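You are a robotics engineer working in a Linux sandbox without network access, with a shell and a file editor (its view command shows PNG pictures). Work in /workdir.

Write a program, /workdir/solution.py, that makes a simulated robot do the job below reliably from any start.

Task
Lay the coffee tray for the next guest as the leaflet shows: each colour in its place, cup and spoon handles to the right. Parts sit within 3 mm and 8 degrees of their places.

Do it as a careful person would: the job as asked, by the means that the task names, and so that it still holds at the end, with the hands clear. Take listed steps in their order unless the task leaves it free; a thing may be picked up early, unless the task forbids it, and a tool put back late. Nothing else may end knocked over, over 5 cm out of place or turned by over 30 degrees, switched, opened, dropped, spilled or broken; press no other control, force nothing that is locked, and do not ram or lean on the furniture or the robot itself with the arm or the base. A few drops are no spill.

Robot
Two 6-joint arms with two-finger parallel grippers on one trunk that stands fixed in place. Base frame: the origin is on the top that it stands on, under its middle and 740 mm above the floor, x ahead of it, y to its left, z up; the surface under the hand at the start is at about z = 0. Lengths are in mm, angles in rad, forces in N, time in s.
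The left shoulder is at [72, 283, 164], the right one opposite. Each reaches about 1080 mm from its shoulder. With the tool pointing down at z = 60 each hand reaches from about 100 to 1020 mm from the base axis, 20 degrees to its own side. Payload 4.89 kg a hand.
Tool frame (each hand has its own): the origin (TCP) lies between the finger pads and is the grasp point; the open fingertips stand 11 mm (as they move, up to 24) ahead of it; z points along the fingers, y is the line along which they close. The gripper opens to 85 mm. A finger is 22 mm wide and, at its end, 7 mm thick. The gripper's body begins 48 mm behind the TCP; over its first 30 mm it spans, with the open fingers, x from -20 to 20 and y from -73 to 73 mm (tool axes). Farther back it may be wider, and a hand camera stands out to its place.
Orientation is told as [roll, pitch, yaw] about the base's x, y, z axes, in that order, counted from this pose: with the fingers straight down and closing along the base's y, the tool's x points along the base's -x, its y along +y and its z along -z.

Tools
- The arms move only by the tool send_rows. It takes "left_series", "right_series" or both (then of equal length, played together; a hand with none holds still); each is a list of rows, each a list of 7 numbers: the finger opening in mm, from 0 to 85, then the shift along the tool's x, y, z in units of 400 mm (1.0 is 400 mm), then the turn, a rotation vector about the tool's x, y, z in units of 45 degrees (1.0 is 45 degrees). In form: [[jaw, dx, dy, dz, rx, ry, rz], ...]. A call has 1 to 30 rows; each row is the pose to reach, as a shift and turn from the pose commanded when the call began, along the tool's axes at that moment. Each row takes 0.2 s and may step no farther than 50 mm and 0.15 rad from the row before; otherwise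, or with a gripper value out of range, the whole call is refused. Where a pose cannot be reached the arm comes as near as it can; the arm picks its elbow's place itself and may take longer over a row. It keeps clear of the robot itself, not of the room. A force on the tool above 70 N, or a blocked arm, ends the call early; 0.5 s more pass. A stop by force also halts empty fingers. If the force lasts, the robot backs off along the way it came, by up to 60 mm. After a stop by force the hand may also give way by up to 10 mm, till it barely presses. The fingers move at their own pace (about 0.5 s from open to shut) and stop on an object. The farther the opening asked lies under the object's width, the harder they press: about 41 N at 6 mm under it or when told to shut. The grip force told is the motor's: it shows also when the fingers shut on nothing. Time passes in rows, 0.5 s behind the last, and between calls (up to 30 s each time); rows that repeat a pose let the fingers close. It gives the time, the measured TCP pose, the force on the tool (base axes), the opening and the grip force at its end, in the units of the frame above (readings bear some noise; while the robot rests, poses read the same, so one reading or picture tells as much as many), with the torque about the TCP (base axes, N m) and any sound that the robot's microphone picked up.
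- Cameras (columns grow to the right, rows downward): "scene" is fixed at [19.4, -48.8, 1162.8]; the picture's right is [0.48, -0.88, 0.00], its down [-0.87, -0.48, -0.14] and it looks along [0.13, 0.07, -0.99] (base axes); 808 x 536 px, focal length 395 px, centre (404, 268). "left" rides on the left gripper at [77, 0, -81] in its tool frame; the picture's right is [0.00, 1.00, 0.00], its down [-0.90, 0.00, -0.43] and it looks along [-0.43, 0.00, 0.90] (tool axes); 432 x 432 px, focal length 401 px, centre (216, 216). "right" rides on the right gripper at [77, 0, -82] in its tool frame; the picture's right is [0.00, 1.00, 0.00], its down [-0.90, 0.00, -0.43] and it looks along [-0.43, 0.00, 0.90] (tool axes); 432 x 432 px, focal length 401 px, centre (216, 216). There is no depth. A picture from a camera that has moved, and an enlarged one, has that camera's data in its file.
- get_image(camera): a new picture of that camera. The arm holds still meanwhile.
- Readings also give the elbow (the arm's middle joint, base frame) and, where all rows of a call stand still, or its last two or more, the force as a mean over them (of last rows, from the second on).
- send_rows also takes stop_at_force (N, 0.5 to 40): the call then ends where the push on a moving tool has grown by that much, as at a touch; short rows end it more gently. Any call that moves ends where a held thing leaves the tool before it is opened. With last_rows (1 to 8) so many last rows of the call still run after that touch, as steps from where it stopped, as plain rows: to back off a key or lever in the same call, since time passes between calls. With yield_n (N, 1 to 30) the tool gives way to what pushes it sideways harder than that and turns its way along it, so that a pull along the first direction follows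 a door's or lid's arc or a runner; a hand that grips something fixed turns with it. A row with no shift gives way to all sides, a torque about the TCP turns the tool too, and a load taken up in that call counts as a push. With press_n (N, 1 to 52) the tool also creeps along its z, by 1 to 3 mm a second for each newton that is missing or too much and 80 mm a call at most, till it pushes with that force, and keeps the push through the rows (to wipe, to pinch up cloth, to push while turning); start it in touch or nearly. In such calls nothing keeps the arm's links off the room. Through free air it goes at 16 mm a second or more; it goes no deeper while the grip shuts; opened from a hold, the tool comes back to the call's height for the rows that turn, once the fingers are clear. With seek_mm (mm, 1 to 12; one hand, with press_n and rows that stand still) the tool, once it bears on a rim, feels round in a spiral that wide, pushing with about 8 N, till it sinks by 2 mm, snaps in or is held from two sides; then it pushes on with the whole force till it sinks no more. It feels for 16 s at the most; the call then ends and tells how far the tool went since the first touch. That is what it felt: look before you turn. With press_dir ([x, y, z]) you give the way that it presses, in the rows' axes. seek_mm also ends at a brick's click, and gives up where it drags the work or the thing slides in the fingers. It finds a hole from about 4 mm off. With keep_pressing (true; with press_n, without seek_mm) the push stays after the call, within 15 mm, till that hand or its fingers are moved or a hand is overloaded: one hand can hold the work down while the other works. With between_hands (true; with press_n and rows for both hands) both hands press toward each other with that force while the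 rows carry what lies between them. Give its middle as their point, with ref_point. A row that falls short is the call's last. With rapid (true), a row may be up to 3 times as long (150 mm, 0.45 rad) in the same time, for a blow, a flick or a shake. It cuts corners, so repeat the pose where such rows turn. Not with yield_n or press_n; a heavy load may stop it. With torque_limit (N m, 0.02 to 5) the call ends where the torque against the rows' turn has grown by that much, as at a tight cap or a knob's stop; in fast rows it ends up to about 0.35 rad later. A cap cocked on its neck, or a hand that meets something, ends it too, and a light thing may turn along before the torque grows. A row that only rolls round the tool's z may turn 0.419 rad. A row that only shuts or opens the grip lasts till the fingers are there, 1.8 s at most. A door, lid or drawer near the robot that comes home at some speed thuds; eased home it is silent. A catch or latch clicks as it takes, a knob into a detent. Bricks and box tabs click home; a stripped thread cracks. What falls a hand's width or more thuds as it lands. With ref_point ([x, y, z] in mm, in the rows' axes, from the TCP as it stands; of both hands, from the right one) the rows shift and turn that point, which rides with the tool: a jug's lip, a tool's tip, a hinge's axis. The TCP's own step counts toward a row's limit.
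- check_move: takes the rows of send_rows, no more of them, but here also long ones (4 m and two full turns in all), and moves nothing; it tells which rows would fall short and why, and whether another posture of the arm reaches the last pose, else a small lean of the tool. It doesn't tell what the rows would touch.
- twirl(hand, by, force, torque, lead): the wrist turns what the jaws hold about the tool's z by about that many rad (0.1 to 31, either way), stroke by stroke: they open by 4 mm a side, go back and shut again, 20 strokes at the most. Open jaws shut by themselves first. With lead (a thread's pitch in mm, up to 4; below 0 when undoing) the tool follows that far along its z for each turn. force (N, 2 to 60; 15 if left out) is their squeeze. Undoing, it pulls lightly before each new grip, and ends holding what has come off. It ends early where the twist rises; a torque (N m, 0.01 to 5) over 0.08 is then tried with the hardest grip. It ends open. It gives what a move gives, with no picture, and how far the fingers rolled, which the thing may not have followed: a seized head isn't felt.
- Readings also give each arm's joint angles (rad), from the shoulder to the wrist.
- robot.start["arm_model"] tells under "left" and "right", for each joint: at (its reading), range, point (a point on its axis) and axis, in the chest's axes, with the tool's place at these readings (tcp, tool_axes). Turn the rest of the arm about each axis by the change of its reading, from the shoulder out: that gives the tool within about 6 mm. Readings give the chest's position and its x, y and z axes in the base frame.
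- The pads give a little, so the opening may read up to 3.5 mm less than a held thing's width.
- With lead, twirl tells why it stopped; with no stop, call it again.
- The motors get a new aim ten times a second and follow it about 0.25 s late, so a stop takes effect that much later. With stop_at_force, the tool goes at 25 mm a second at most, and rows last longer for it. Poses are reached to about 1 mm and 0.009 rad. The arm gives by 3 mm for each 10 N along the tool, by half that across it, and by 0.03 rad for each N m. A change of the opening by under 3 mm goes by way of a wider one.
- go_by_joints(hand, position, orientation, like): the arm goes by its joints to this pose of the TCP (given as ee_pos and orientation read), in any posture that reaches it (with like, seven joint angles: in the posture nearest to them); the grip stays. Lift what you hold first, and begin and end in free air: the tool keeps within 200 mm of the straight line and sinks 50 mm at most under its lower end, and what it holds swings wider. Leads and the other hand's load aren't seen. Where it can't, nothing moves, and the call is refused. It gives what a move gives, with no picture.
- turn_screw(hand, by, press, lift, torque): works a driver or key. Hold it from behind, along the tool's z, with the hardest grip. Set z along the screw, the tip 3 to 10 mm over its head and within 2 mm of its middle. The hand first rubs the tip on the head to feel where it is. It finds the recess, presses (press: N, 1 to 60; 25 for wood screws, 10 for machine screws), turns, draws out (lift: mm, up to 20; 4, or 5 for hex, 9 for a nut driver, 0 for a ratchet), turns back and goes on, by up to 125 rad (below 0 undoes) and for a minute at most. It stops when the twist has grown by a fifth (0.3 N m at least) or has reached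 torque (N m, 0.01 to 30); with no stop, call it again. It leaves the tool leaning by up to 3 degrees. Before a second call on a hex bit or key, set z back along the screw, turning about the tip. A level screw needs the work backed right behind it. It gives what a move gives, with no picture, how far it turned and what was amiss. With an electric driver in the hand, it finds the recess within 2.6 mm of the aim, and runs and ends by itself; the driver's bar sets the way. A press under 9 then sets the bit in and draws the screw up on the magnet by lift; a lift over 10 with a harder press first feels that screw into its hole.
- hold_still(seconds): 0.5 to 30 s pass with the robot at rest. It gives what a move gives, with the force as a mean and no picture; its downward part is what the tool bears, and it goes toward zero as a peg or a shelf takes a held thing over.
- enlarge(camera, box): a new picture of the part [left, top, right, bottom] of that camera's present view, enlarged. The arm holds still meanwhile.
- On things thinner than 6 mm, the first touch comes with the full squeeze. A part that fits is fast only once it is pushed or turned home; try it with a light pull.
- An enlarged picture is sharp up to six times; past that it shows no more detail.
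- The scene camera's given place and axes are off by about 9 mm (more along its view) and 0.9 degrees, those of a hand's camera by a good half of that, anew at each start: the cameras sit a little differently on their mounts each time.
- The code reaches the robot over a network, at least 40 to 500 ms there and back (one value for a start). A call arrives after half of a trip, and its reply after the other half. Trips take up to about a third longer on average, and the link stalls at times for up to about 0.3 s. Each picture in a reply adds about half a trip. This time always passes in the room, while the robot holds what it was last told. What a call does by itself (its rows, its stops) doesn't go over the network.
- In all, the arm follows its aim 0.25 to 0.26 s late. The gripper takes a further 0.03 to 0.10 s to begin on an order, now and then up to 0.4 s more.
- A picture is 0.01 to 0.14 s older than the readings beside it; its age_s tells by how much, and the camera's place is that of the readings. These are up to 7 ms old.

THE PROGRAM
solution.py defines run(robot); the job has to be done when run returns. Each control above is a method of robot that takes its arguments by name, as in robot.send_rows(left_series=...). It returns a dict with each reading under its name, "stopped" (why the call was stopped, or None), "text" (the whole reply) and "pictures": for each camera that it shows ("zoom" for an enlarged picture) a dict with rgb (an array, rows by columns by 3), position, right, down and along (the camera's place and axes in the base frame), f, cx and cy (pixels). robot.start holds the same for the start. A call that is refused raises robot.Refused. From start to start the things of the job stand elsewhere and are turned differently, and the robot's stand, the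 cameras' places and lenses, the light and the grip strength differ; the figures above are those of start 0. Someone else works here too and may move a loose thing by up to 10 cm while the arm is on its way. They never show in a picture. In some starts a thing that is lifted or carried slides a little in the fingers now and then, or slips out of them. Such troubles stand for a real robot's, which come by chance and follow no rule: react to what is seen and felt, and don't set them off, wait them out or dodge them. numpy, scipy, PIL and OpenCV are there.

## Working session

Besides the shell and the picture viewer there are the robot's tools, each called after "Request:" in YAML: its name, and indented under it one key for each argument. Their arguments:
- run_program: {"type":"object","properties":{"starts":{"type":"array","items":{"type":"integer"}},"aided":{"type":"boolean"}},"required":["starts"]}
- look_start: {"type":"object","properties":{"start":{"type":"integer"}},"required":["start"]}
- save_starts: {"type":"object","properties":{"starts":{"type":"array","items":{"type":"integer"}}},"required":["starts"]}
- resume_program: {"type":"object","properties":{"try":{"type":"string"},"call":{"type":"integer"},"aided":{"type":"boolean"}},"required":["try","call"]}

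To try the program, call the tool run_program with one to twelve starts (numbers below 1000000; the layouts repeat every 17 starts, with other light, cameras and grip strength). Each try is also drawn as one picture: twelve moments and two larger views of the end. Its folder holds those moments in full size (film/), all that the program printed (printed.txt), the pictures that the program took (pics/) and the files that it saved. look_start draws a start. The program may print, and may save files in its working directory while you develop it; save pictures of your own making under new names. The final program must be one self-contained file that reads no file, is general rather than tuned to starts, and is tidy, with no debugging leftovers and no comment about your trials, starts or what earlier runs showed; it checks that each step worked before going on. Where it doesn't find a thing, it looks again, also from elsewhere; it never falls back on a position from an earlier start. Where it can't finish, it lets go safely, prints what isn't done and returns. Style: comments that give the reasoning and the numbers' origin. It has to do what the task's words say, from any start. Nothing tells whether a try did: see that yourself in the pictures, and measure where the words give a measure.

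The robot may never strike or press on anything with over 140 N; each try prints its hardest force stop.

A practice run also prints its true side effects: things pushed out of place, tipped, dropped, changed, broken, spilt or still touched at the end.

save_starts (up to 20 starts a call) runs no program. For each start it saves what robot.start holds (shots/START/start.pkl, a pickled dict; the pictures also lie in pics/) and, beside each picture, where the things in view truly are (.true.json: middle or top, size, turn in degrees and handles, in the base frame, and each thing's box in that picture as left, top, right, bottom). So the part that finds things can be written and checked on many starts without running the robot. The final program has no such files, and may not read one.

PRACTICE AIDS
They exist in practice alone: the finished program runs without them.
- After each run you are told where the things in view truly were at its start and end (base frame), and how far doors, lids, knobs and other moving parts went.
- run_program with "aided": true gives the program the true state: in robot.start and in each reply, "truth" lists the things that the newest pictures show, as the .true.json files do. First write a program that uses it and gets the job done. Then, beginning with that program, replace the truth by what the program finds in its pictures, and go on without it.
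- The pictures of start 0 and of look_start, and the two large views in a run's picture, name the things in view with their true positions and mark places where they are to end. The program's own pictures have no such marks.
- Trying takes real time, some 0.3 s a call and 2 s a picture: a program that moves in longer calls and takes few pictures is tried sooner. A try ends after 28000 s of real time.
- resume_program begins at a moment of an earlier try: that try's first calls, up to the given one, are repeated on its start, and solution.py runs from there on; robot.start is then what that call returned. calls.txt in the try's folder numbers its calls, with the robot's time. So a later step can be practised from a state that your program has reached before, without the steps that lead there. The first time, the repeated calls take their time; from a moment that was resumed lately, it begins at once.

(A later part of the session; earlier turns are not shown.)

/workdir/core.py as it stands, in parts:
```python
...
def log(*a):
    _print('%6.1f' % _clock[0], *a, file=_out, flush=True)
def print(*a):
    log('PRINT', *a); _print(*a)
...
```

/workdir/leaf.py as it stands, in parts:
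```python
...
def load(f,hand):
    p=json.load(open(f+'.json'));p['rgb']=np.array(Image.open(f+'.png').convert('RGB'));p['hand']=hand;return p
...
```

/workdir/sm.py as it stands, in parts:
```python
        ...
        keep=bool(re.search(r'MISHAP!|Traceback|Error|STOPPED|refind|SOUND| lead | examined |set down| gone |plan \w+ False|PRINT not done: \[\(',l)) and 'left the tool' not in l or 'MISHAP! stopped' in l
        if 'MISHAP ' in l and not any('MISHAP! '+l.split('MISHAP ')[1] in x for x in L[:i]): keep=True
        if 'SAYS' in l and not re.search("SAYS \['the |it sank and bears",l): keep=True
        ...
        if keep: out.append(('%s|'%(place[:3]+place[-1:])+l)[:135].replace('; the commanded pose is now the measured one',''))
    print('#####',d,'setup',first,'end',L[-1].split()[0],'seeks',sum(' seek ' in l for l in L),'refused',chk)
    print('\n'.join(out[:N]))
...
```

```bash
cd /workdir && sed -i "s/L\[-1\].split()\[0\]/next(l.split()[0] for l in L[::-1] if re.match(r' ?\\\\d',l))/; s/re.search(\"SAYS/re.search(r\"SAYS/; s/        if 'MISHAP ' in l and/        if 'it sank and bears' in l: continue\n        if 'MISHAP ' in l and/" sm.py && python3 sm.py 75 runs/017_start9
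```

```text
##### runs/017_start9 setup 137.1 end 2099.4 seeks 1 refused 36
tea1| 146.5 close 30 0.86 0.77 [ 328.31 -839.77 5. ] [9.81 1.09] -89.7 T [-0.3 -0.2 0.1] yaw -0.3 tilt 0
cup2| 518.7 MISHAP! it cannot be laid as it is held
cup2| 526.4 set down [ 373.2 -204.1 51.3] 0
cup2| 531.7 seen 67 cup 0.88 [ 375.72 -203.09]
cup2| 531.7 lead 67 0.88 [ 366.63 -209.36 27.85] 0
cup2| 567.9 examined 68 69 0.7 [ 375.86 -202.83 0. ] [-151. -0. 0.] T [-0.7 1.1 0.1] yaw -0.0 tilt 0
cup2| 606.1 MISHAP! it cannot be laid as it is held
cup2| 614.2 set down [ 376. -213.6 51.4] 0
cup2| 619.5 seen 71 cup 0.91 [ 376.98 -213.96]
cup2| 619.5 lead 71 0.91 [ 366.86 -209.52 27.85] 0
cup2| 655.6 examined 72 73 0.83 [ 376.92 -213.93 0. ] [151. -0. 0.] T [0.2 0.5 0.1] yaw -0.1 tilt 0
cup2| 691.4 MISHAP! it cannot be laid as it is held
cup2| 701.6 set down [ 364. -201.8 50.4] 0
cup2| 706.9 seen 75 cup 0.87 [ 364.66 -199.88]
cup2| 706.9 lead 75 0.87 [ 365.78 -210.87 27.85] 0
cup2| 743.1 examined 76 77 0.76 [ 364.54 -199.98 0. ] [-90. -0. 0.] T [-1.6 -0. 0.1] yaw -0.3 tilt 0
cup2| 775.0 MISHAP! it cannot be laid as it is held
cup2| 783.1 set down [ 357.7 -206. 49.7] 0
cup2| 788.4 seen 79 cup 0.84 [ 355.4 -204.7]
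cup2| 788.4 lead 79 0.84 [ 365.45 -209.3 27.85] 0
cup2| 831.4 examined 80 81 0.8 [ 355.62 -204.82 0. ] [-30. -0. 0.] T [-0.7 -0.6 0.1] yaw -0.2 tilt 0
cup2| 871.6 MISHAP! it cannot be laid as it is held
cup2| 885.4 set down [ 366.8 -219.3 50.7] 0
cup2| 890.7 seen 83 cup 0.83 [ 366.31 -221.43]
cup2| 890.7 lead 83 0.83 [ 365.38 -210.42 27.85] 0
cup2| 926.9 examined 84 85 0.79 [ 366.56 -221.47 0. ] [90. -0. 0.] T [ 0.4 -0.5 0.1] yaw -0.5 tilt 0
cup2| 955.4 close 86 0.0 0.0 [ 366.56 -221.47 0. ] [0. 0.] 89.5 T [ 84.4 -23.5 0.1] yaw -1.5 tilt 0
cup2| 955.4 MISHAP! it is not where it was seen
cup2| 960.7 seen 87 cup 0.73 [ 449.71 -245.28]
spo1| 965.6 plan right False 4.8 [-89. -15. 0.]
spo1| 974.3 MISHAP! it cannot be laid as it is held
spo1| 978.4 set down [ 208.3 -241.3 40.5] False
spo1| 983.7 zoom 90 spoon 0.82 [ 206.76 -237.78] []
spo1| 983.7 seen 89 spoon 0.82 [ 206.76 -237.78]
spo1| 983.7 lead 89 0.82 [ 206.76 -237.63 15.5 ] 0
spo1|1010.4 examined 91 92 0.6 [ 206.79 -238.23 13. ] [-90. -0. 0.] T [ 0.2 1.1 -0.5] yaw 0.3 tilt 0
spo1|1016.5 plan right False 12.1 [-90. -45. 0.]
spo1|1024.9 MISHAP! it cannot be laid as it is held
spo1|1029.6 set down [ 208.4 -230.6 35.2] False
spo1|1035.7 zoom 95 spoon 0.81 [ 208.47 -238.51] []
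spo1|1035.7 seen 94 spoon 0.81 [ 208.47 -238.51]
spo1|1035.7 lead 94 0.81 [ 208.47 -238.36 15.5 ] 0
spo1|1064.2 examined 96 97 0.61 [ 208.07 -239.09 13. ] [-90. -0. 0.] T [-0.1 0.9 -0.5] yaw 0.2 tilt 0
spo1|1075.5 plan right False 18.6 [90. 15. 0.]
spo1|1084.0 MISHAP! it cannot be laid as it is held
spo1|1088.1 set down [ 209.5 -242.1 41.5] False
spo1|1093.2 zoom 100 spoon 0.0 [ 263.3 -264.97] []
spo1|1093.2 zoom 101 spoon 0.23 [ 209.42 -242.45] []
spo1|1093.2 lead 99 0.52 [ 193.76 -381.74 11.5 ] 0
spo1|1125.3 examined 102 103 0.14 [ 174.07 -396.4 18. ] [138. -0. 0.] T [ 35.8 158.5 -2.5] yaw 132.0 tilt 49
spo1|1125.3 lead 99 0.43 [ 357.52 -327.89 11.5 ] 0
spo1|1132.8 examined 104 105 0.19 [ 371.97 -324.55 8.59] [174. -9. -13.] T [-129.4 88.2 4. ] yaw 95.6 tilt 0
spo1|1132.8 lead 99 0.4 [ 293.47 -320.24 11.5 ] 0
spo1|1142.7 examined 106 107 0.26 [ 278.67 -326.98 7.05] [180. -1. -25.] T [-35.9 91. 5.7] yaw 90.1 tilt 0
spo1|1142.7 lead 99 0.4 [ 243.44 -322.79 11.5 ] 0
spo1|1170.4 examined 108 109 0.18 [ 244.59 -326.77 18. ] [ 4. -0. 0.] T [-1.4 89.8 -5.5] yaw -94.2 tilt 0
spo2|1206.4 zoom 114 spoon 0.24 [ 67.5 -18.65] []
spo2|1206.4 zoom 115 spoon 0.16 [ 470.65 -249.91] [('cup', 0.63)]
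spo2|1206.4 zoom 116 spoon 0.29 [ 210.53 -238.32] []
spo2|1206.4 zoom 117 spoon 0.14 [ 190.33 -254.38] []
spo2|1206.4 zoom 118 spoon 0.11 [ 208.84 -260.91] []
spo2|1206.4 zoom 119 spoon 0.0 [ 448.74 -245.33] [('cup', 0.7)]
spo2|1229.0 zoom 123 spoon 0.4 [ 212.49 -238.58] []
spo2|1229.0 seen 122 spoon 0.4 [ 212.49 -238.58]
spo2|1236.3 plan right False 6.7 [-84. -15. 0.]
spo2|1239.5 close 124 0.43 0.42 [ 209.94 -240.62 13. ] [-2.56 -2.04] -89.6 T [0.1 2.5 2.5] yaw -0.4 tilt 49
spo2|1239.5 MISHAP! it is not where it was seen
spo2|1244.9 zoom 126 spoon 0.19 [ 209.53 -235.64] []
spo2|1244.9 zoom 127 spoon 0.17 [ 206.99 -238.52] []
spo2|1244.9 lead 125 0.37 [ 315.93 -325.47 11.5 ] 0
spo2|1275.2 examined 128 129 0.28 [ 300.53 -319.96 46.98] [-178. 14. -60.] T [-90.5 84.1 -30.2] yaw 87.6 tilt 49
spo2|1275.2 lead 125 0.35 [ 166.24 -221.98 11.5 ] 0
spo2|1284.8 examined 130 131 0.14 [ 194.28 -251.9 0. ] [-95. -0. 0.] T [15.7 13.8 15.5] yaw 4.7 tilt 49
spo2|1284.8 lead 125 0.34 [ 188.24 -241.08 11.5 ] 0
spo2|1297.8 examined 132 133 0.24 [ 211.57 -238.86 15.07] [-90. 1. 46.] T [0.2 0.7 1.2] yaw -0.1 tilt 49
... 87 more
```

```bash
cd /workdir && grep -n "== cup 1" -A32 runs/017_start9/dev.txt | cut -c1-175 | sed 's/  */ /g'; python3 - <<'EOF'
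import pickle
L=pickle.load(open('runs/017_start9/log.pkl','rb'))
k=0
for n,kind,kw,r in L['calls']:
    if kind=='check_move' and 'fall short' in r['text']:
        print(n,r['text'][:420]);k+=1
        if k>3: break
EOF
```

```text
176: 478.4 == cup 1
177- 478.4 checkpoint 284
178- 483.0 plan right True 6.7 [59. 15. 0.]
179- 484.6 close 63 0.77 0.56 [ 274.62 -107.12 0. ] [ 0.61 -0.73] -100.5 TRUE-est [-1.6 1.1 0.1] yaw 0.5 tilt 0
180- 489.3 grip 53.7 [-0.54 0.23 0.08]
181- 495.3 in hand 0.68 [ 0.4 -0.1 0.6] 0.0 | 0.75 [ 0.9 1.2 -0.1] -1.2 |
182- 495.3 held 64 0.68 [ 0.12 -0.45 -0.58] [ 0. 0. -0.] 53.7 TRUE-est [-1.9 -0.2 0.1] yaw 0.2 tilt 0
183- 495.3 tray 0.97 [0.44 0.23] 0.08
184- 500.4 over [ 0.01 -0.63 11.49] [ 0.01 -0.25 11.5 ]
185- 502.6 down True [ 0.11 -0.73 1.79]
186- 507.0 tray 1.0 [ 0.23 -0.14] 0.08
187- 507.0 laid cup 1 65 0.91 0.53 [ 0.16 -0.24] 0.8 TRUE-est [-1.4 0.5 -0.4] yaw 0.1 tilt 0
188- 507.0 == cup 2
189- 507.0 checkpoint 303
190- 510.7 plan right True 5.2 [ 93. -15. 0.]
191- 512.3 close 66 0.66 0.47 [ 329.67 -254.16 0. ] [ 0.6 -0.48] -86.6 TRUE-est [-1.4 0.1 0.1] yaw -1.4 tilt 0
192- 517.1 grip 53.2 [ 0.77 -0.36 -1.12]
193- 518.7 check 21 right hand would fall short: row 21 (row 21: the arm would meet the robot's body; short by 29.0 mm and 0.0 rad; no clear
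194- 518.7 check 21 right hand would fall short: row 21 (row 21: the arm would meet the robot's body; short by 29.0 mm and 0.0 rad; no clear
195- 518.7 check 22 right hand would fall short: row 22 (row 22: the arm would meet the robot's body; short by 32.0 mm and 0.0 rad; no clear
196- 518.7 MISHAP! it cannot be laid as it is held
197- 526.4 set down [ 373.2 -204.1 51.3] 0
198- 531.7 seen 67 cup 0.88 [ 375.72 -203.09]
199- 531.7 lead 67 0.88 [ 366.63 -209.36 27.85] 0
200- 567.9 stray ['0.76 t0 z0', '0.70 t1 z-0', '0.69 t1 z-0', '0.69 t1 z0']
201- 567.9 examined 68 69 0.7 [ 375.86 -202.83 0. ] [-151. -0. 0.] TRUE-est [-0.7 1.1 0.1] yaw -0.0 tilt 0
202- 567.9 MISHAP it cannot be laid as it is held
203- 598.0 plan right True 4.5 [ 29. -15. 0.]
204- 599.6 close 70 0.68 0.57 [ 375.93 -202.88 0. ] [ 0.07 -0.05] -151.0 TRUE-est [-0.8 1.1 0.1] yaw -0.0 tilt 0
205- 604.5 grip 53.1 [-0.9 0.49 -0.67]
206- 606.1 check 23 right hand would fall short: row 21, 22, 23 (row 21: the arm would meet the robot's body; short by 5.0 mm and 0.0 rad; n
207- 606.1 check 24 right hand would fall short: row 22, 23, 24 (row 22: the arm would meet the robot's body; short by 4.0 mm and 0.0 rad; n
208- 606.1 check 25 right hand would fall short: row 23, 24, 25 (row 23: the arm would meet the robot's body; short by 5.0 mm and 0.0 rad; n
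251 right hand would fall short: row 7, 8, 9, 10, 11, 12, 13, 14, 15, 16, 17, 18, 19, 20, 21, 22, 23, 24, 25, 26, 27, 28, 29, 30 (row 7: the arm would meet the robot's body; short by 15.0 mm and 0.052 rad; another posture of the arm reaches the last pose)
252 right hand would fall short: row 7, 8, 9, 10, 11, 12, 13, 14, 15, 16, 17, 18, 19, 20, 21, 22, 23, 24, 25, 26, 27, 28, 29, 30 (row 7: the arm would meet the robot's body; short by 7.0 mm and 0.017 rad; another posture of the arm reaches the last pose)
312 right hand would fall short: row 21 (row 21: the arm would meet the robot's body; short by 29.0 mm and 0.0 rad; no clear posture reaches the last pose from here; it does with the tool turned by [-0.192, 0.175, 0.052] rad about the base axes)
313 right hand would fall short: row 21 (row 21: the arm would meet the robot's body; short by 29.0 mm and 0.0 rad; no clear posture reaches the last pose from here; it does with the tool turned by [-0.192, 0.175, 0.052] rad about the base axes)
```

```bash
cd /workdir && wc -l src/*.py && cat src/a_head.py src/b_things.py
```

```text
   127 src/a_head.py
   159 src/b_things.py
   471 src/c_vision.py
   349 src/d_arm.py
   773 src/e_job.py
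   123 src/e_job0.py
    78 src/z_dev.py
  2080 total
"""Lay the coffee tray as its leaflet shows.

The hand cameras do all the measuring. The program
  1. finds the tray and, on its pattern of seats, calibrates each hand camera's mount,
  2. reads from the leaflet's "FROM ABOVE" panel which colour goes where,
  3. surveys the table for the parts,
  4. lays them in the leaflet's order: a close look, the grip, a look at how the part sits in
     the fingers, a guarded descent, and a look at the result,
  5. checks the whole tray once more and moves the hands clear.

Lengths are in mm, angles in rad, and poses are 4 x 4 matrices in the base frame.
"""
import itertools
from contextlib import suppress
from dataclasses import dataclass, field

import cv2
import numpy as np
from scipy import ndimage
from scipy.optimize import linear_sum_assignment
from scipy.spatial.transform import Rotation

inv = np.linalg.inv
norm = np.linalg.norm


class Mishap(Exception):
    """A step did not go as planned; the caller may look again and retry."""


class NotFound(Mishap):
    """All the looking that could be done has been done."""


# ---------------------------------------------------------------------------------- geometry

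def frame(position=(0, 0, 0), yaw=0.0, pitch=0.0, roll=0.0):
    (cr, cp, cy), (sr, sp, sy) = np.cos([roll, pitch, yaw]), np.sin([roll, pitch, yaw])
    return np.array([[cy * cp, cy * sp * sr - sy * cr, cy * sp * cr + sy * sr, position[0]],
                     [sy * cp, sy * sp * sr + cy * cr, sy * sp * cr - cy * sr, position[1]],
                     [-sp, cp * sr, cp * cr, position[2]],
                     [0, 0, 0, 1]])


# The tool's axes when its orientation reads [0, 0, 0].
FINGERS_DOWN = np.diag([-1.0, 1.0, -1.0, 1.0])


def tool_frame(position, yaw=0.0, pitch=0.0, roll=0.0):
    return frame(position, yaw, pitch, roll) @ FINGERS_DOWN


def angles(pose):
    """Yaw, pitch and roll, as frame() takes them."""
    return np.array([np.arctan2(pose[1, 0], pose[0, 0]), np.arcsin(np.clip(-pose[2, 0], -1, 1)),
                     np.arctan2(pose[2, 1], pose[2, 2])])


def rotvec(pose):
    return Rotation.from_matrix(pose[:3, :3]).as_rotvec()


def apply(pose, points):
    return np.asarray(points, float) @ pose[:3, :3].T + pose[:3, 3]


def shifted(pose, shift):
    return frame(shift) @ pose


def above(pose, height):
    return shifted(pose, (0, 0, height))


def between(start, end, share):
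    pose = shifted(start, share * (end[:3, 3] - start[:3, 3]))
    pose[:3, :3] = start[:3, :3] @ Rotation.from_rotvec(share * rotvec(inv(start) @ end)).as_matrix()
    return pose


def distance(first, second):
    """How far poses differ; a turn counts as it moves a point 100 mm out."""
    return norm((first - second) * (70.7, 70.7, 70.7, 1), axis=(-2, -1))


def tilt_of(pose):
    return np.arccos(np.clip(pose[2, 2], -1, 1))


def upright(pose):
    return tilt_of(pose) < 0.3


def unit(vectors):
    return vectors / np.maximum(norm(vectors, axis=-1, keepdims=True), 1e-9)


def ring(radius, z, centre=(0, 0), count=48):
    turn = np.arange(count) * 2 * np.pi / count
    return np.c_[centre[0] + radius * np.cos(turn), centre[1] + radius * np.sin(turn),
                 np.full(count, float(z))]


def lathe(*profile):
    return np.vstack([ring(radius, z) for radius, z in profile])


def oblong(half_x, half_y, z, centre=(0, 0)):
    return np.array([[centre[0] + sx * half_x, centre[1] + sy * half_y, z]
                     for sx, sy in ((1, 1), (-1, 1), (-1, -1), (1, -1))], float)


def block(half_x, half_y, bottom, top, centre=(0, 0)):
    return np.vstack([oblong(half_x, half_y, z, centre) for z in (bottom, top)])


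def rounded(half_x, half_y, top, radius):
    """A block whose edges are rounded."""
    corners = block(half_x - radius, half_y - radius, radius, top - radius)
    ways = unit(np.array(list(itertools.product((0, 1), repeat=3))[1:], float))
    return np.vstack([corner + radius * ways * np.sign(corner - (0, 0, top / 2)) for corner in corners])


def grid(xs, ys, z=0.0):
    return np.array([[x, y, z] for x in xs for y in ys], float)


# ------------------------------------------------------------------- the things and their sizes
# Sizes were triangulated from calibrated close-ups of the things themselves.

@dataclass(eq=False)
class Shape:
    """What a camera sees of a thing, in its own frame (origin under its middle, z up)."""
    hulls: list                                 # convex pieces; their union gives the silhouette
    faces: list = field(default_factory=list)   # outlines on its upper side
    holes: list = field(default_factory=list)   # the same, with the thing outside them
    pale: bool = False      # the faces are known to be paler than all around them
    sunk: dict = field(default_factory=dict)    # standing at one height, it is hidden up to another


# The tray's frame: origin on the table under its middle, x away from the guest, y to the left.
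TRAY_HALF = (115.0, 185.0)
TRAY_TOP, SEAT_FLOOR, TRAY_RIM, HOLDER_TOP, RAIL_TOP, PEG_TOP = 18.0, 9.5, 24.0, 36.5, 26.5, 32.1
SLOTS = [(82.0, y) for y in (128.0, 56.0, -16.0)]
SLOT_HALF, HOLDER_HALF = (5.25, 29.1), (13.0, 112.0)
CAPSULE_SEATS = [(12.0, y) for y in (140.0, 88.0, 36.0, -16.0)]
MILK_SEATS = [(-3.0, -85.0), (-3.0, -140.0)]
POT_SEAT = (66.0, -125.0)
CUP_SEATS = [(-62.0, 130.0), (-62.0, 35.0)]
SPOON_LANES = [(-52.2, -107.4), (-85.2, -107.4)]
RAILS, RAIL_HALF = [(-68.7, -89.0), (-68.7, -146.0)], (30.3, 2.8)
PEGS = [(x + side * 8.3, y) for x, _ in SPOON_LANES for _, y in RAILS for side in (-1, 1)]
RECESSES = ([(seat, 19.1) for seat in CAPSULE_SEATS] + [(seat, 15.3) for seat in MILK_SEATS]
            + [(seat, 24.8) for seat in CUP_SEATS] + [(POT_SEAT, 25.7)])
TRAY = Shape([], [ring(radius, (TRAY_TOP + SEAT_FLOOR) / 2, seat) for seat, radius in RECESSES]
             + [oblong(*SLOT_HALF, HOLDER_TOP, slot) for slot in SLOTS]
             + [oblong(*RAIL_HALF, RAIL_TOP, rail) for rail in RAILS]
             + [oblong(*HOLDER_HALF, HOLDER_TOP, SLOTS[1]), oblong(*TRAY_HALF, TRAY_RIM)])
TRAY_BLOCKS = ([block(*TRAY_HALF, 0, TRAY_TOP), block(*HOLDER_HALF, 0, HOLDER_TOP, SLOTS[1])]
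               + [block(*RAIL_HALF, 0, PEG_TOP, rail) for rail in RAILS]
               + [block(2, TRAY_HALF[1], 0, TRAY_RIM, (s * (TRAY_HALF[0] - 2), 0)) for s in (-1, 1)]
               + [block(TRAY_HALF[0], 2, 0, TRAY_RIM, (0, s * (TRAY_HALF[1] - 2))) for s in (-1, 1)])

# The leaflet's frame: origin under the middle of its lower edge, axes as the tray's. It is an A3
# sheet that leans back on a stand, and its panel shows the tray at a scale of 0.3.
SHEET_HALF, SHEET_TOP, SHEET_LEAN, STAND_DEPTH = 210.0, 265.0, np.radians(60), 193.0
PANEL = frame(pitch=-SHEET_LEAN) @ frame((49.0, -100.8, 0)) @ np.diag([0.3, 0.3, 0.3, 1])
LEAFLET = Shape([], [apply(PANEL, outline) for outline in
                     [oblong(*TRAY_HALF, 0), oblong(*HOLDER_HALF, 0, SLOTS[1]),
                      ring(25.5, 0, POT_SEAT)] + [ring(18.5, 0, seat) for seat in MILK_SEATS]
                     + [ring(23.5, 0, seat) for seat in CUP_SEATS]])

# The job's stretch of table in the tray's frame. The wall is at its back, and other people's
# things stand beyond its ends.
AREA_X, AREA_Y = (-340.0, 385.0), (-540.0, 500.0)


def tip_lead(opening):
    """How far the fingertips stand ahead of the TCP: 10.7 mm open, 24.6 mm shut, on a 57 mm link."""
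    return 10.7 + 0.985 * (np.sqrt(57.15 ** 2 - (opening / 2 - 4.9) ** 2) - 43.04)


@dataclass(eq=False)
class Grip:
    pose: np.ndarray    # of the tool, in the part's frame
    width: float
    cost: float
    opening: float      # of the fingers as they come and go


def grips(width, lowest, depth, yaws=(0,), x=0.0, cost=0.0, leans=(0, 15, 30, 37, 45, 60, 70), play=14):
    """Grips with the tool upright, or leaning (in degrees) about the line along which it closes.

    The lower corner of the 22 mm wide fingertips stays at the height `lowest`, and the part's
    axis crosses the pads `depth` behind their tips. The fingers open `play` wider than the part.
    """
    found = []
    for yaw, lean, side in itertools.product(yaws, np.radians(leans), (1, -1)):
        if lean or side > 0:
            height = lowest + depth * np.cos(lean) + 11 * np.sin(lean)
            crossing = tool_frame((x, 0, height), yaw, side * lean)
            found.append(Grip(crossing @ frame((0, 0, depth - tip_lead(width))), width,
                              cost + 12 * lean, width + play))
    return found


@dataclass(eq=False)
class Kind:
    """One kind of part. A handle, or a packet's width, lies along its x axis."""
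    name: str
    shape: Shape
    patch: np.ndarray       # points that show its colour from above
    tint: tuple             # that colour, see tint(); None where the leaflet has to tell
    grips: list             # all keep the fingertips 2.5 mm or more over the tray
    floor: float = SEAT_FLOOR       # height of its underside when laid
    brim: float = TRAY_TOP          # height of the edge that it passes on its way in
    tipped: list = ()       # (pitch, roll) in degrees in which it can lie after a fall
    round: bool = True
    stand: list = ()        # blocks of the stand on which it waits

    def __post_init__(self):
        self.points = np.vstack([hull[::max(1, len(hull) // 16)] for hull in self.shape.hulls])
        self.middle = (self.points.min(0) + self.points.max(0)) / 2
        self.radius = norm(self.points - self.middle, axis=1).max()
        self.waiting = -min((points[:, 2].min() for points in self.stand), default=0.0)
        self.depth = self.brim - self.floor
        self.spins = np.array([frame(yaw=yaw) for yaw in np.arange(24 if self.round else 1) * np.pi / 12])


BOTH_WAYS = np.array([0, np.pi])
IN_RECESS = {SEAT_FLOOR: TRAY_TOP}
TEAL, WHITE = (-0.55, -0.05, -0.38), (0.08, 0.03, 0.27)

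# A packet that lies flat is taken by its narrow sides, the fingertips reaching `past` its middle
# plane; the fingers open less then, as its neighbour in the holder is only 16 mm away.
PACKET = Kind("tea packet", Shape([rounded(28, 4.5, 65.8, 2)], sunk={5: 20, 19: HOLDER_TOP}),
              grid(np.arange(-24, 25, 4), (-2, 0, 2), 63), None,
              grips(9, 44, 14, BOTH_WAYS)
              + [grip for lean, past in itertools.product((45, 60, 70), (3.7, 1.5))
                 for grip in grips(56, 36, (past - 11 * np.cos(np.radians(lean))) / np.sin(np.radians(lean)),
                                   BOTH_WAYS + np.pi / 2, cost=30 - 3 * past, leans=[lean], play=8)],
              19.0, HOLDER_TOP, [(0, 90), (90, 0)], round=False, stand=[block(38, 24, -5, 14)])
CAPSULE = Kind("capsule", Shape([lathe((18.5, 0), (18.5, 1.2)),
                                 lathe((15.3, 1.2), (12.3, 25), (10.2, 28.6))],
                                [ring(10.2, 28.6)], sunk=IN_RECESS),
               lathe((11, 8), (10, 18), (6, 27)), None, grips(28, 11, 8), tipped=[(104, 0), (180, 0)])
MILK = Kind("milk pot", Shape([lathe((13, 0), (15.8, 27.3)), lathe((18.8, 27.3), (18.8, 28.6))],
                              [ring(18.8, 28.6)], sunk=IN_RECESS),
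            lathe((11, 28.6), (15, 28.6)), (-0.2, 0.32, 0.27), grips(37.6, 14, 14),
            tipped=[(78, 0), (180, 0)])
POT = Kind("sugar pot", Shape([lathe((25, 0), (25, 43.6))], [ring(25, 43.6)], [ring(22.2, 43.6)],
                              sunk=IN_RECESS),
           ring(23.6, 43.6), TEAL, grips(50, 16, 14), tipped=[(90, 0)])
LID = Kind("lid", Shape([lathe((21, 0), (21, 6)), lathe((25.4, 6), (25.4, 8.8)),
                         lathe((7, 8.8), (8.5, 24), (5.8, 26.7))], sunk={47.1: 53.1}),
           lathe((11, 8.8), (16, 8.8), (21, 8.8)), TEAL, grips(17, 11.5, 11),
           47.1, 53.1, [(138, 0)])
CUP = Kind("cup", Shape([lathe((23.5, 0), (27.4, 13), (27.4, 55.7)),
                         block(11.2, 3.2, 19.3, 50.7, (38.2, 0))],
                        [ring(27.4, 55.7)], [ring(24.2, 55.7)], sunk=IN_RECESS),
           ring(25.8, 55.7), WHITE,
           [grip for askew in (0, 0.35, -0.35, 0.7, -0.7)
            for grip in grips(54.8, 28, 13, BOTH_WAYS + askew, cost=8 * abs(askew))],
           tipped=[(48, 0), (32, 90), (32, -90)], round=False)
# From afar, white china hardly stands out from the grey table but for its lit upper faces.
CUP_RIM = Shape([], CUP.shape.faces, CUP.shape.holes, pale=True)
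CUP_HANDLE = Shape([], [oblong(9.5, 3.1, 47.5, (37.5, 0))], pale=True)
CUP_TOP = Shape([], CUP_RIM.faces + CUP_HANDLE.faces, CUP_RIM.holes, pale=True)
# The camera sees the spoon's bowl only with the tool turned one way, so the other way costs more.
# The shallow grips are for a spoon that lies on the table.
SPOON = Kind("spoon", Shape([block(38.8, 3.4, 0, 4.0, (13.7, 0)),
                             ring(1, 0) * (14.0, 9.6, 0) + (-38.8, 0, 5.0)]),
             grid(np.arange(-20, 50, 2), (0,), 4), (0.03, -0.01, 0.05),
             [grip for (lowest, extra), (yaw, more) in itertools.product(((-3.5, 0), (0.8, 20)),
                                                                         ((0, 0), (np.pi, 15)))
              for grip in grips(7, lowest, 5, [yaw], x=8, cost=extra + more)],
             RAIL_TOP, PEG_TOP, round=False,
             stand=[block(45, 18, -13, -8, (10, 0))]
             + [block(3, 18, -13, 6, (x, 0)) for x in (-18, 39)])

# The leaflet's steps in their order.
STEPS = [(PACKET, SLOTS), (CAPSULE, CAPSULE_SEATS), (MILK, MILK_SEATS), (POT, [POT_SEAT]),
         (LID, [POT_SEAT]), (CUP, CUP_SEATS), (SPOON, SPOON_LANES)]
HANDLE_RIGHT = -np.pi / 2
```

```bash
cd /workdir && cat src/d_arm.py
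```

```text
# ---------------------------------------------------------------------------------- obstacles

SIDES = ring(1, 0, count=12)


def prism(points, pose):
    """Half-spaces (normal, offset) of an upright twelve-sided prism round a thing's points."""
    points = apply(pose, points)
    normals = np.vstack([SIDES @ frame(yaw=angles(pose)[0])[:3, :3].T, [0, 0, 1]])
    return np.c_[normals, (points @ normals.T).max(0)]


def leaflet_solid(pose, spare=0.0):
    """The leaflet with its stand, as a prism whose front leans back."""
    half = SHEET_HALF + spare
    solid = prism(block(STAND_DEPTH / 2, half, 0, SHEET_TOP, (STAND_DEPTH / 2, 0)), pose)
    front = pose[:3, :3] @ (-np.sin(SHEET_LEAN), 0, np.cos(SHEET_LEAN))
    solid[6] = *front, front @ pose[:3, 3] + 3
    return solid


# The camera mast between the arms, as rods (end, end, radius): foot, clamp plate and pole.
MAST = [((-25, 0, 0), (-25, 0, 60), 56), ((-120, 0, 100), (35, 0, 100), 32),
        ((-25, 0, 100), (-170, 0, 800), 24)]


def gaps(points, solids, rods):
    """Distance from each point to the nearest solid or rod."""
    nearest = np.full(points.shape[:-1], np.inf)
    for solid in solids:
        nearest = np.minimum(nearest, (points @ solid[:, :3].T - solid[:, 3]).max(-1))
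    for start, end, radius in rods:
        line, rays = np.subtract(end, start), points - start
        share = np.clip(rays @ line / (line @ line), 0, 1)
        nearest = np.minimum(nearest, norm(rays - share[..., None] * line, axis=-1) - radius)
    return nearest


NO_LOAD = np.zeros((0, 4))


def hand_balls(opening):
    """The hand as balls (x, y, z, radius) in the tool's frame; the bulky ones include a margin."""
    half, lead = opening / 2, tip_lead(opening)
    balls = [(83, 0, -93, 30), (50, 0, -100, 20)]                   # camera and bracket
    balls += [(0, 0, z, 48) for z in (-100, -135, -170, -205)]      # gripper body and wrist
    for side in (-1, 1):
        for x in (-7.5, 0, 7.5):
            balls += [(x, side * (half + r), lead - back, r)
                      for back, r in ((3.5, 3.5), (10, 4), (18, 4.5), (27, 5.5))]
        balls += [(x, side * (half + 12), lead - 41, 12) for x in (-5, 5)]
        balls += [(0, side * y, -62, 24) for y in (12, half + 10)]
    return np.array(balls, float)


# --------------------------------------------------------------------------------------- arms

class Arm:
    """One arm with its gripper and camera."""

    def __init__(self, robot, name):
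        self.robot, self.name = robot, name
        self._read(robot.start)
        self.aim = self.pose            # the pose now commanded, as far as it is known
        self.doubt = 4.0                # the variance of that, in mm^2
        self.opening = 85.0             # as last asked for
        self.mount = np.eye(4)          # the camera's true pose in its given frame
        self.tray = None                # the tray's pose, once this arm is calibrated on it
        self.white = None               # the table's colour to this camera
        self.load = NO_LOAD             # balls round what the hand holds
        self.barred = []                # tool poses that were tried in vain
        self.lens = inv(self.pose) @ camera_frame(robot.start["pictures"][name])

        model = robot.start["arm_model"][name]
        joints = np.array(model["point"]) + robot.start["chest position"]
        across = np.array(model["axis"][1])
        self.base = joints[0]
        self.offsets = (joints - self.base) @ across        # of each joint from the arm's plane
        in_plane = joints - np.outer(self.offsets, across)
        self.upper, self.fore = norm(np.diff(in_plane[2:5], axis=0), axis=1)
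        wrist_axis = np.array(model["axis"][5])
        self.wrist = abs((joints[6] - joints[5]) @ wrist_axis)
        tip = np.array(model["tcp"]) + robot.start["chest position"] - joints[5]
        self.hand = abs(tip @ self.pose[:3, 2])
        self.ranges = np.array(model["range"])
        self.outward = np.sign(self.base[1])

    def _read(self, reading):
        roll, pitch, yaw = reading[self.name + "_orientation"]
        self.pose = tool_frame(reading[self.name + "_ee_pos"], yaw, pitch, roll)
        self.width = reading[self.name + "_grip_width"]

    @property
    def yaw(self):
        return angles(self.pose @ FINGERS_DOWN)[0]

    def posture(self, pose):
        """(joint places, heading of the hand) with the elbow up, or None if out of reach.

        The heading is the hand's yaw counted without wrapping, as the last joint has to turn.
        """
        pointing = pose[:3, 2]
        wrist3 = pose[:3, 3] - self.hand * pointing
        out = wrist3 - self.base
        if np.hypot(*out[:2]) < abs(self.offsets[6]) + 25:
            return None
        azimuth = np.arctan2(out[1], out[0]) - np.arcsin(self.offsets[6] / np.hypot(*out[:2]))
        ahead = np.array([np.cos(azimuth), np.sin(azimuth), 0])
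        across = np.array([-ahead[1], ahead[0], 0])
        link = unit(np.cross(pointing, across))
        wrist2 = wrist3 - self.wrist * link
        far, high = (wrist2 - self.base) @ ahead, wrist2[2] - self.base[2]
        bend = np.arccos(np.clip((far ** 2 + high ** 2 - self.upper ** 2 - self.fore ** 2)
                                 / (2 * self.upper * self.fore), -1, 1))
        lift = np.arctan2(far, high) - np.arctan2(self.fore * np.sin(bend),
                                                  self.upper + self.fore * np.cos(bend))
        twist = np.arctan2(pose[:3, 0] @ np.cross(pointing, link), -pose[:3, 0] @ link)
        # Keep off the joints' stops, the stretched elbow and the wrist's singular pose.
        if not (abs(azimuth) < self.ranges[0, 1] - 0.3 and abs(twist) < self.ranges[6, 1] - 0.1
                and self.ranges[1, 0] + 0.1 < lift < self.ranges[1, 1] - 0.1
                and 0.3 < bend < self.ranges[3, 1] - 0.095 and abs(pointing @ across) < 0.92):
            return None
        rise = self.upper * (np.sin(lift) * ahead + (0, 0, np.cos(lift)))
        shoulder = self.base + self.offsets[1] * across
        wrist1 = wrist2 + (self.offsets[4] - self.offsets[5]) * across
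        places = np.array([shoulder, shoulder + rise, self.base + self.offsets[3] * across + rise,
                           wrist1, wrist2, wrist3])
        yaw = angles(pose @ FINGERS_DOWN)[0]
        return places, yaw + 2 * np.pi * np.round((azimuth + twist - yaw) / (2 * np.pi))

    def rods(self, places, whole=False):
        """The base and upper arm as rods; with whole, the rest of the arm too."""
        shoulder, elbow, elbow_in, wrist1, wrist2, wrist3 = places
        rods = [(self.base * (1, 1, 0), self.base, 76), (self.base, shoulder, 68),
                (shoulder, elbow, 58)]
        if whole:
            rods += [(elbow, elbow_in, 68), (elbow_in, wrist1, 50), (wrist1, wrist2, 56),
                     (wrist2, wrist3, 56), (wrist3, self.pose[:3, 3], 105)]
        return rods

    def series(self, poses):
        """Poses as the robot takes them."""
        rows, last = [], np.zeros(3)
        for step in (inv(self.aim) @ pose for pose in poses):
            # Past half a turn the rotation vector has to grow on rather than flip.
            turn = rotvec(step)
            last = min(turn, turn - 2 * np.pi * unit(turn), key=lambda option: norm(option - last))
            rows.append([self.opening, *(step[:3, 3] / 400), *(last / (np.pi / 4))])
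        return {self.name + "_series": rows}

    def reaches(self, poses):
        """Whether the robot itself finds that it can go through these poses."""
        picks = np.unique(np.linspace(0, len(poses) - 1, 30).round().astype(int))
        try:
            reply = self.robot.check_move(**self.series([poses[index] for index in picks]))
        except self.robot.Refused:
            return False
        if "fall short" in reply["text"]: log("   check", len(picks), reply["text"][:120])
        return "fall short" not in reply["text"]

    def send(self, poses, **options):
        """Play poses as rows; returns why the call was stopped, or None."""
        try:
            reading = self.robot.send_rows(**self.series(poses), **options)
        except self.robot.Refused as refusal:
            raise Mishap(refusal) from None
        self._read(reading)
        # Rows count from the commanded pose, which the arm meets only to a millimetre. Over short
        # moves it is averaged from the readings; after a long or broken-off one it starts anew.
        way = distance(self.aim, poses[-1])
        self.doubt += (0.015 * way) ** 2
        if reading["stopped"] or distance(self.pose, poses[-1]) > 3 or "press_n" in options:
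            self.aim, self.doubt = self.pose, 0.1
        elif way > 0.3:
            share = self.doubt / (self.doubt + 0.1)
            self.aim, self.doubt = between(poses[-1], self.pose, share), (1 - share) * self.doubt
        else:
            self.aim = poses[-1]
        return reading["stopped"]

    def follow(self, poses):
        """Play a path of any length, and come to rest at its end."""
        poses = list(poses) + [poses[-1]]
        for part in (poses[first:first + 30] for first in range(0, len(poses), 30)):
            stopped = self.send(part)
            if stopped:
                raise Mishap(stopped)
            if distance(self.pose, part[-1]) > 9.5:
                raise Mishap("the %s hand fell short of its goal" % self.name)

    def line(self, goal, stride, turn=0.1):
        """Rows on the straight way to a nearby pose."""
        count = int(max(norm(goal[:3, 3] - self.aim[:3, 3]) / stride,
                        norm(rotvec(inv(self.aim) @ goal)) / turn)) + 1
        return [between(self.aim, goal, share) for share in np.arange(1, count + 1) / count]

    def glide(self, goal, stride=20.0):
        self.follow(self.line(goal, stride))

    def feel(self, goal, stride):
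        """Move to goal, but stop at a touch of 3 N (five times the noise); True if it touched."""
        rows = self.line(goal, stride)
        for first in range(0, len(rows), 30):
            if self.send(rows[first:first + 30], stop_at_force=3):
                return True
        if distance(self.pose, goal) > 6:
            raise Mishap("the %s hand fell short of its goal" % self.name)
        return False

    def set_fingers(self, opening):
        self.opening = float(np.clip(opening, 0, 85))
        stopped = self.send([self.aim] * 2)
        if stopped:
            raise Mishap(stopped)

    def carry(self, kind, held):
        self.load = np.c_[apply(held, kind.points), np.zeros(len(kind.points))]

    def look(self, box=None):
        if box is None:
            return View(self.robot.get_image(camera=self.name)["pictures"][self.name], self)
        return View(self.robot.enlarge(camera=self.name, box=box)["pictures"]["zoom"], self)

    def enlarge(self, view, point, half):
        """An enlarged picture of so many mm round a point that the present view shows."""
        half = int(np.clip(half / view.pixel_size(point), 36, 200))
        left, top = np.clip(view.project(point).astype(int) - half, 0, view.size - 2 * half).tolist()
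        return self.look([left, top, left + 2 * half, top + 2 * half])

    def viewpoint(self, target, distance, yaw, lean):
        """The tool pose whose camera looks at target, leaning so far from straight down."""
        built_in = np.arctan2(-self.lens[0, 2], self.lens[2, 2])
        pose = tool_frame((0, 0, 0), yaw, built_in - lean)
        return shifted(pose, target - apply(pose @ self.lens, (0, 0, distance)))


class Room:
    """What the arms have to keep clear of, and ways round it."""

    def __init__(self, arms):
        self.arms = arms
        self.solids = {}    # by owner, lists of half-space sets

    def rods(self, arm, margin=0.0):
        """The mast and the other arm."""
        rods = list(MAST)
        for other in self.arms:
            posture = other.posture(other.pose)
            if other is not arm and posture:
                rods += [(start, end, radius + margin * (index > 0)) for index, (start, end, radius)
                         in enumerate(other.rods(posture[0], whole=True))]
        return rods

    def clearance(self, arm, poses, opening, load=None, ignore=()):
        """The least gap at each pose; minus infinity where the arm cannot take it."""
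        solids = [solid for owner, group in self.solids.items() if owner not in ignore
                  for solid in group]
        balls = np.vstack([hand_balls(opening), arm.load if load is None else load])
        result = np.full(len(poses), -np.inf)
        reached, bodies, own = [], [], []
        for index, pose in enumerate(poses):
            posture = arm.posture(pose)
            if posture:
                places = posture[0]
                hand = apply(pose, balls[:, :3])
                forearm = np.linspace(places[2], places[3], 6)
                reached.append(index)
                bodies.append(np.vstack([hand, places[1:3], forearm[1:], places[4:]]))
                own.append((gaps(hand, [], arm.rods(places)) - balls[:, 3]).min())
        if reached:
            bodies, radii = np.array(bodies), np.r_[balls[:, 3], [88] * 2, [58] * 7]
            # The robot keeps a wider berth of its own arms than their size calls for.
            free = np.minimum(gaps(bodies, solids, self.rods(arm, 30)), bodies[..., 2]) - radii
            result[reached] = np.minimum(free.min(1), own)
        return result

    def in_sight(self, arm, pose, points, edge=0.47):
        """Which points the camera would have in its picture, unhidden, with the tool at pose."""
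        camera = pose @ arm.lens
        local = apply(inv(camera), points)
        x, y = (local[:, :2] / np.maximum(local[:, 2:], 1)).T
        # The picture spans 0.54 of the depth each way, and the fingers fill its lower corners.
        framed = (abs(x) < edge) & (abs(y) < edge) & ((abs(x) < edge - 0.2) | (y < edge - 0.39))
        posture = arm.posture(pose)
        rods = self.rods(arm) + (arm.rods(posture[0]) if posture else [])
        rays = np.linspace(points[framed], camera[:3, 3], 14)[:-1]
        framed[framed] = gaps(rays, self.solids.get("leaflet", []), rods).min(0) > 5
        return framed

    def route(self, arm, goal, onward=()):
        """Rows to goal: up as far as need be, across (if need be by a detour), and down.

        None if there is no way, or if the arm could not go on from there to the onward poses.
        """
        ends = []
        for pose in (arm.aim, goal):
            posture = arm.posture(pose)
            yaw, pitch, roll = angles(pose @ FINGERS_DOWN)
            ends.append(np.r_[pose[:3, 3], posture[1] if posture else yaw, pitch, roll])
        start, end = ends
        middle, base = (start + end)[:2] / 2, arm.base[:2]
        away = unit(middle - base)
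        detours = [[middle + aside] for aside in ((0, 0), 80 * away, (-100, 0), 180 * away, (-200, 0),
                                                  300 * away, (100, 0), (250, 0))]
        # From behind its own base the hand has to come round in an arc.
        bearings = np.linspace(*(np.arctan2(*(key[:2] - base)[::-1]) for key in ends), 5)
        detours += [base + radius * np.c_[np.cos(bearings), np.sin(bearings)] for radius in (200, 300)]
        options = [np.array([start, end])]
        for more, detour, rise in itertools.product((0, 15, 30, 50, 80, 120, 170, 250, 330),
                                                    detours, (1000, 60)):
            keys = np.vstack([start, np.linspace(start, end, len(detour) + 2), end])
            keys[2:-2, :2], keys[2:-2, 2] = detour, max(start[2], end[2]) + more
            keys[[1, -2], 2] = np.minimum(keys[2, 2], keys[[0, -1], 2] + rise)
            options.append(keys)
        # 20 mm allow for the corners that the lagging arm cuts, and for a load that slides.
        opening = max(arm.opening, arm.width)
        at_ends = self.clearance(arm, [arm.aim, goal], opening)
        options.sort(key=lambda keys: norm(np.diff(keys[:, :3], axis=0), axis=1).sum())
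        refusals = 0
        for needed, keys in itertools.product((20, 8), options):
            needed = min(needed, at_ends[np.isfinite(at_ends)].min(initial=np.inf) - 1)
            if all((self.clearance(arm, self.rows(keys, stride), opening) >= needed).all()
                   for stride in (60, 15)):
                # The added row lets the arm settle before a picture is taken.
                rows = self.rows(keys, 25 if len(arm.load) else 40) + [goal]
                if arm.reaches(rows + list(onward)):
                    return rows
                refusals += 1
                if refusals == 3:
                    break
        return None

    @staticmethod
    def rows(keys, stride):
        poses = []
        for start, end in zip(keys, keys[1:]):
            count = int(np.ceil(max(norm((end - start)[:3]) / stride,
                                    abs((end - start)[3:]).sum() / 0.125) - 1e-6))
            poses += [tool_frame(key[:3], *key[3:]) for key in np.linspace(start, end, count + 1)[1:]]
        return poses or [tool_frame(keys[-1][:3], *keys[-1][3:])]

    def travel(self, arm, goal, onward=()):
        """Go to goal if there is a way; True if there was."""
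        rows = self.route(arm, goal, onward)
        if rows:
            arm.follow(rows)
        return bool(rows)
```

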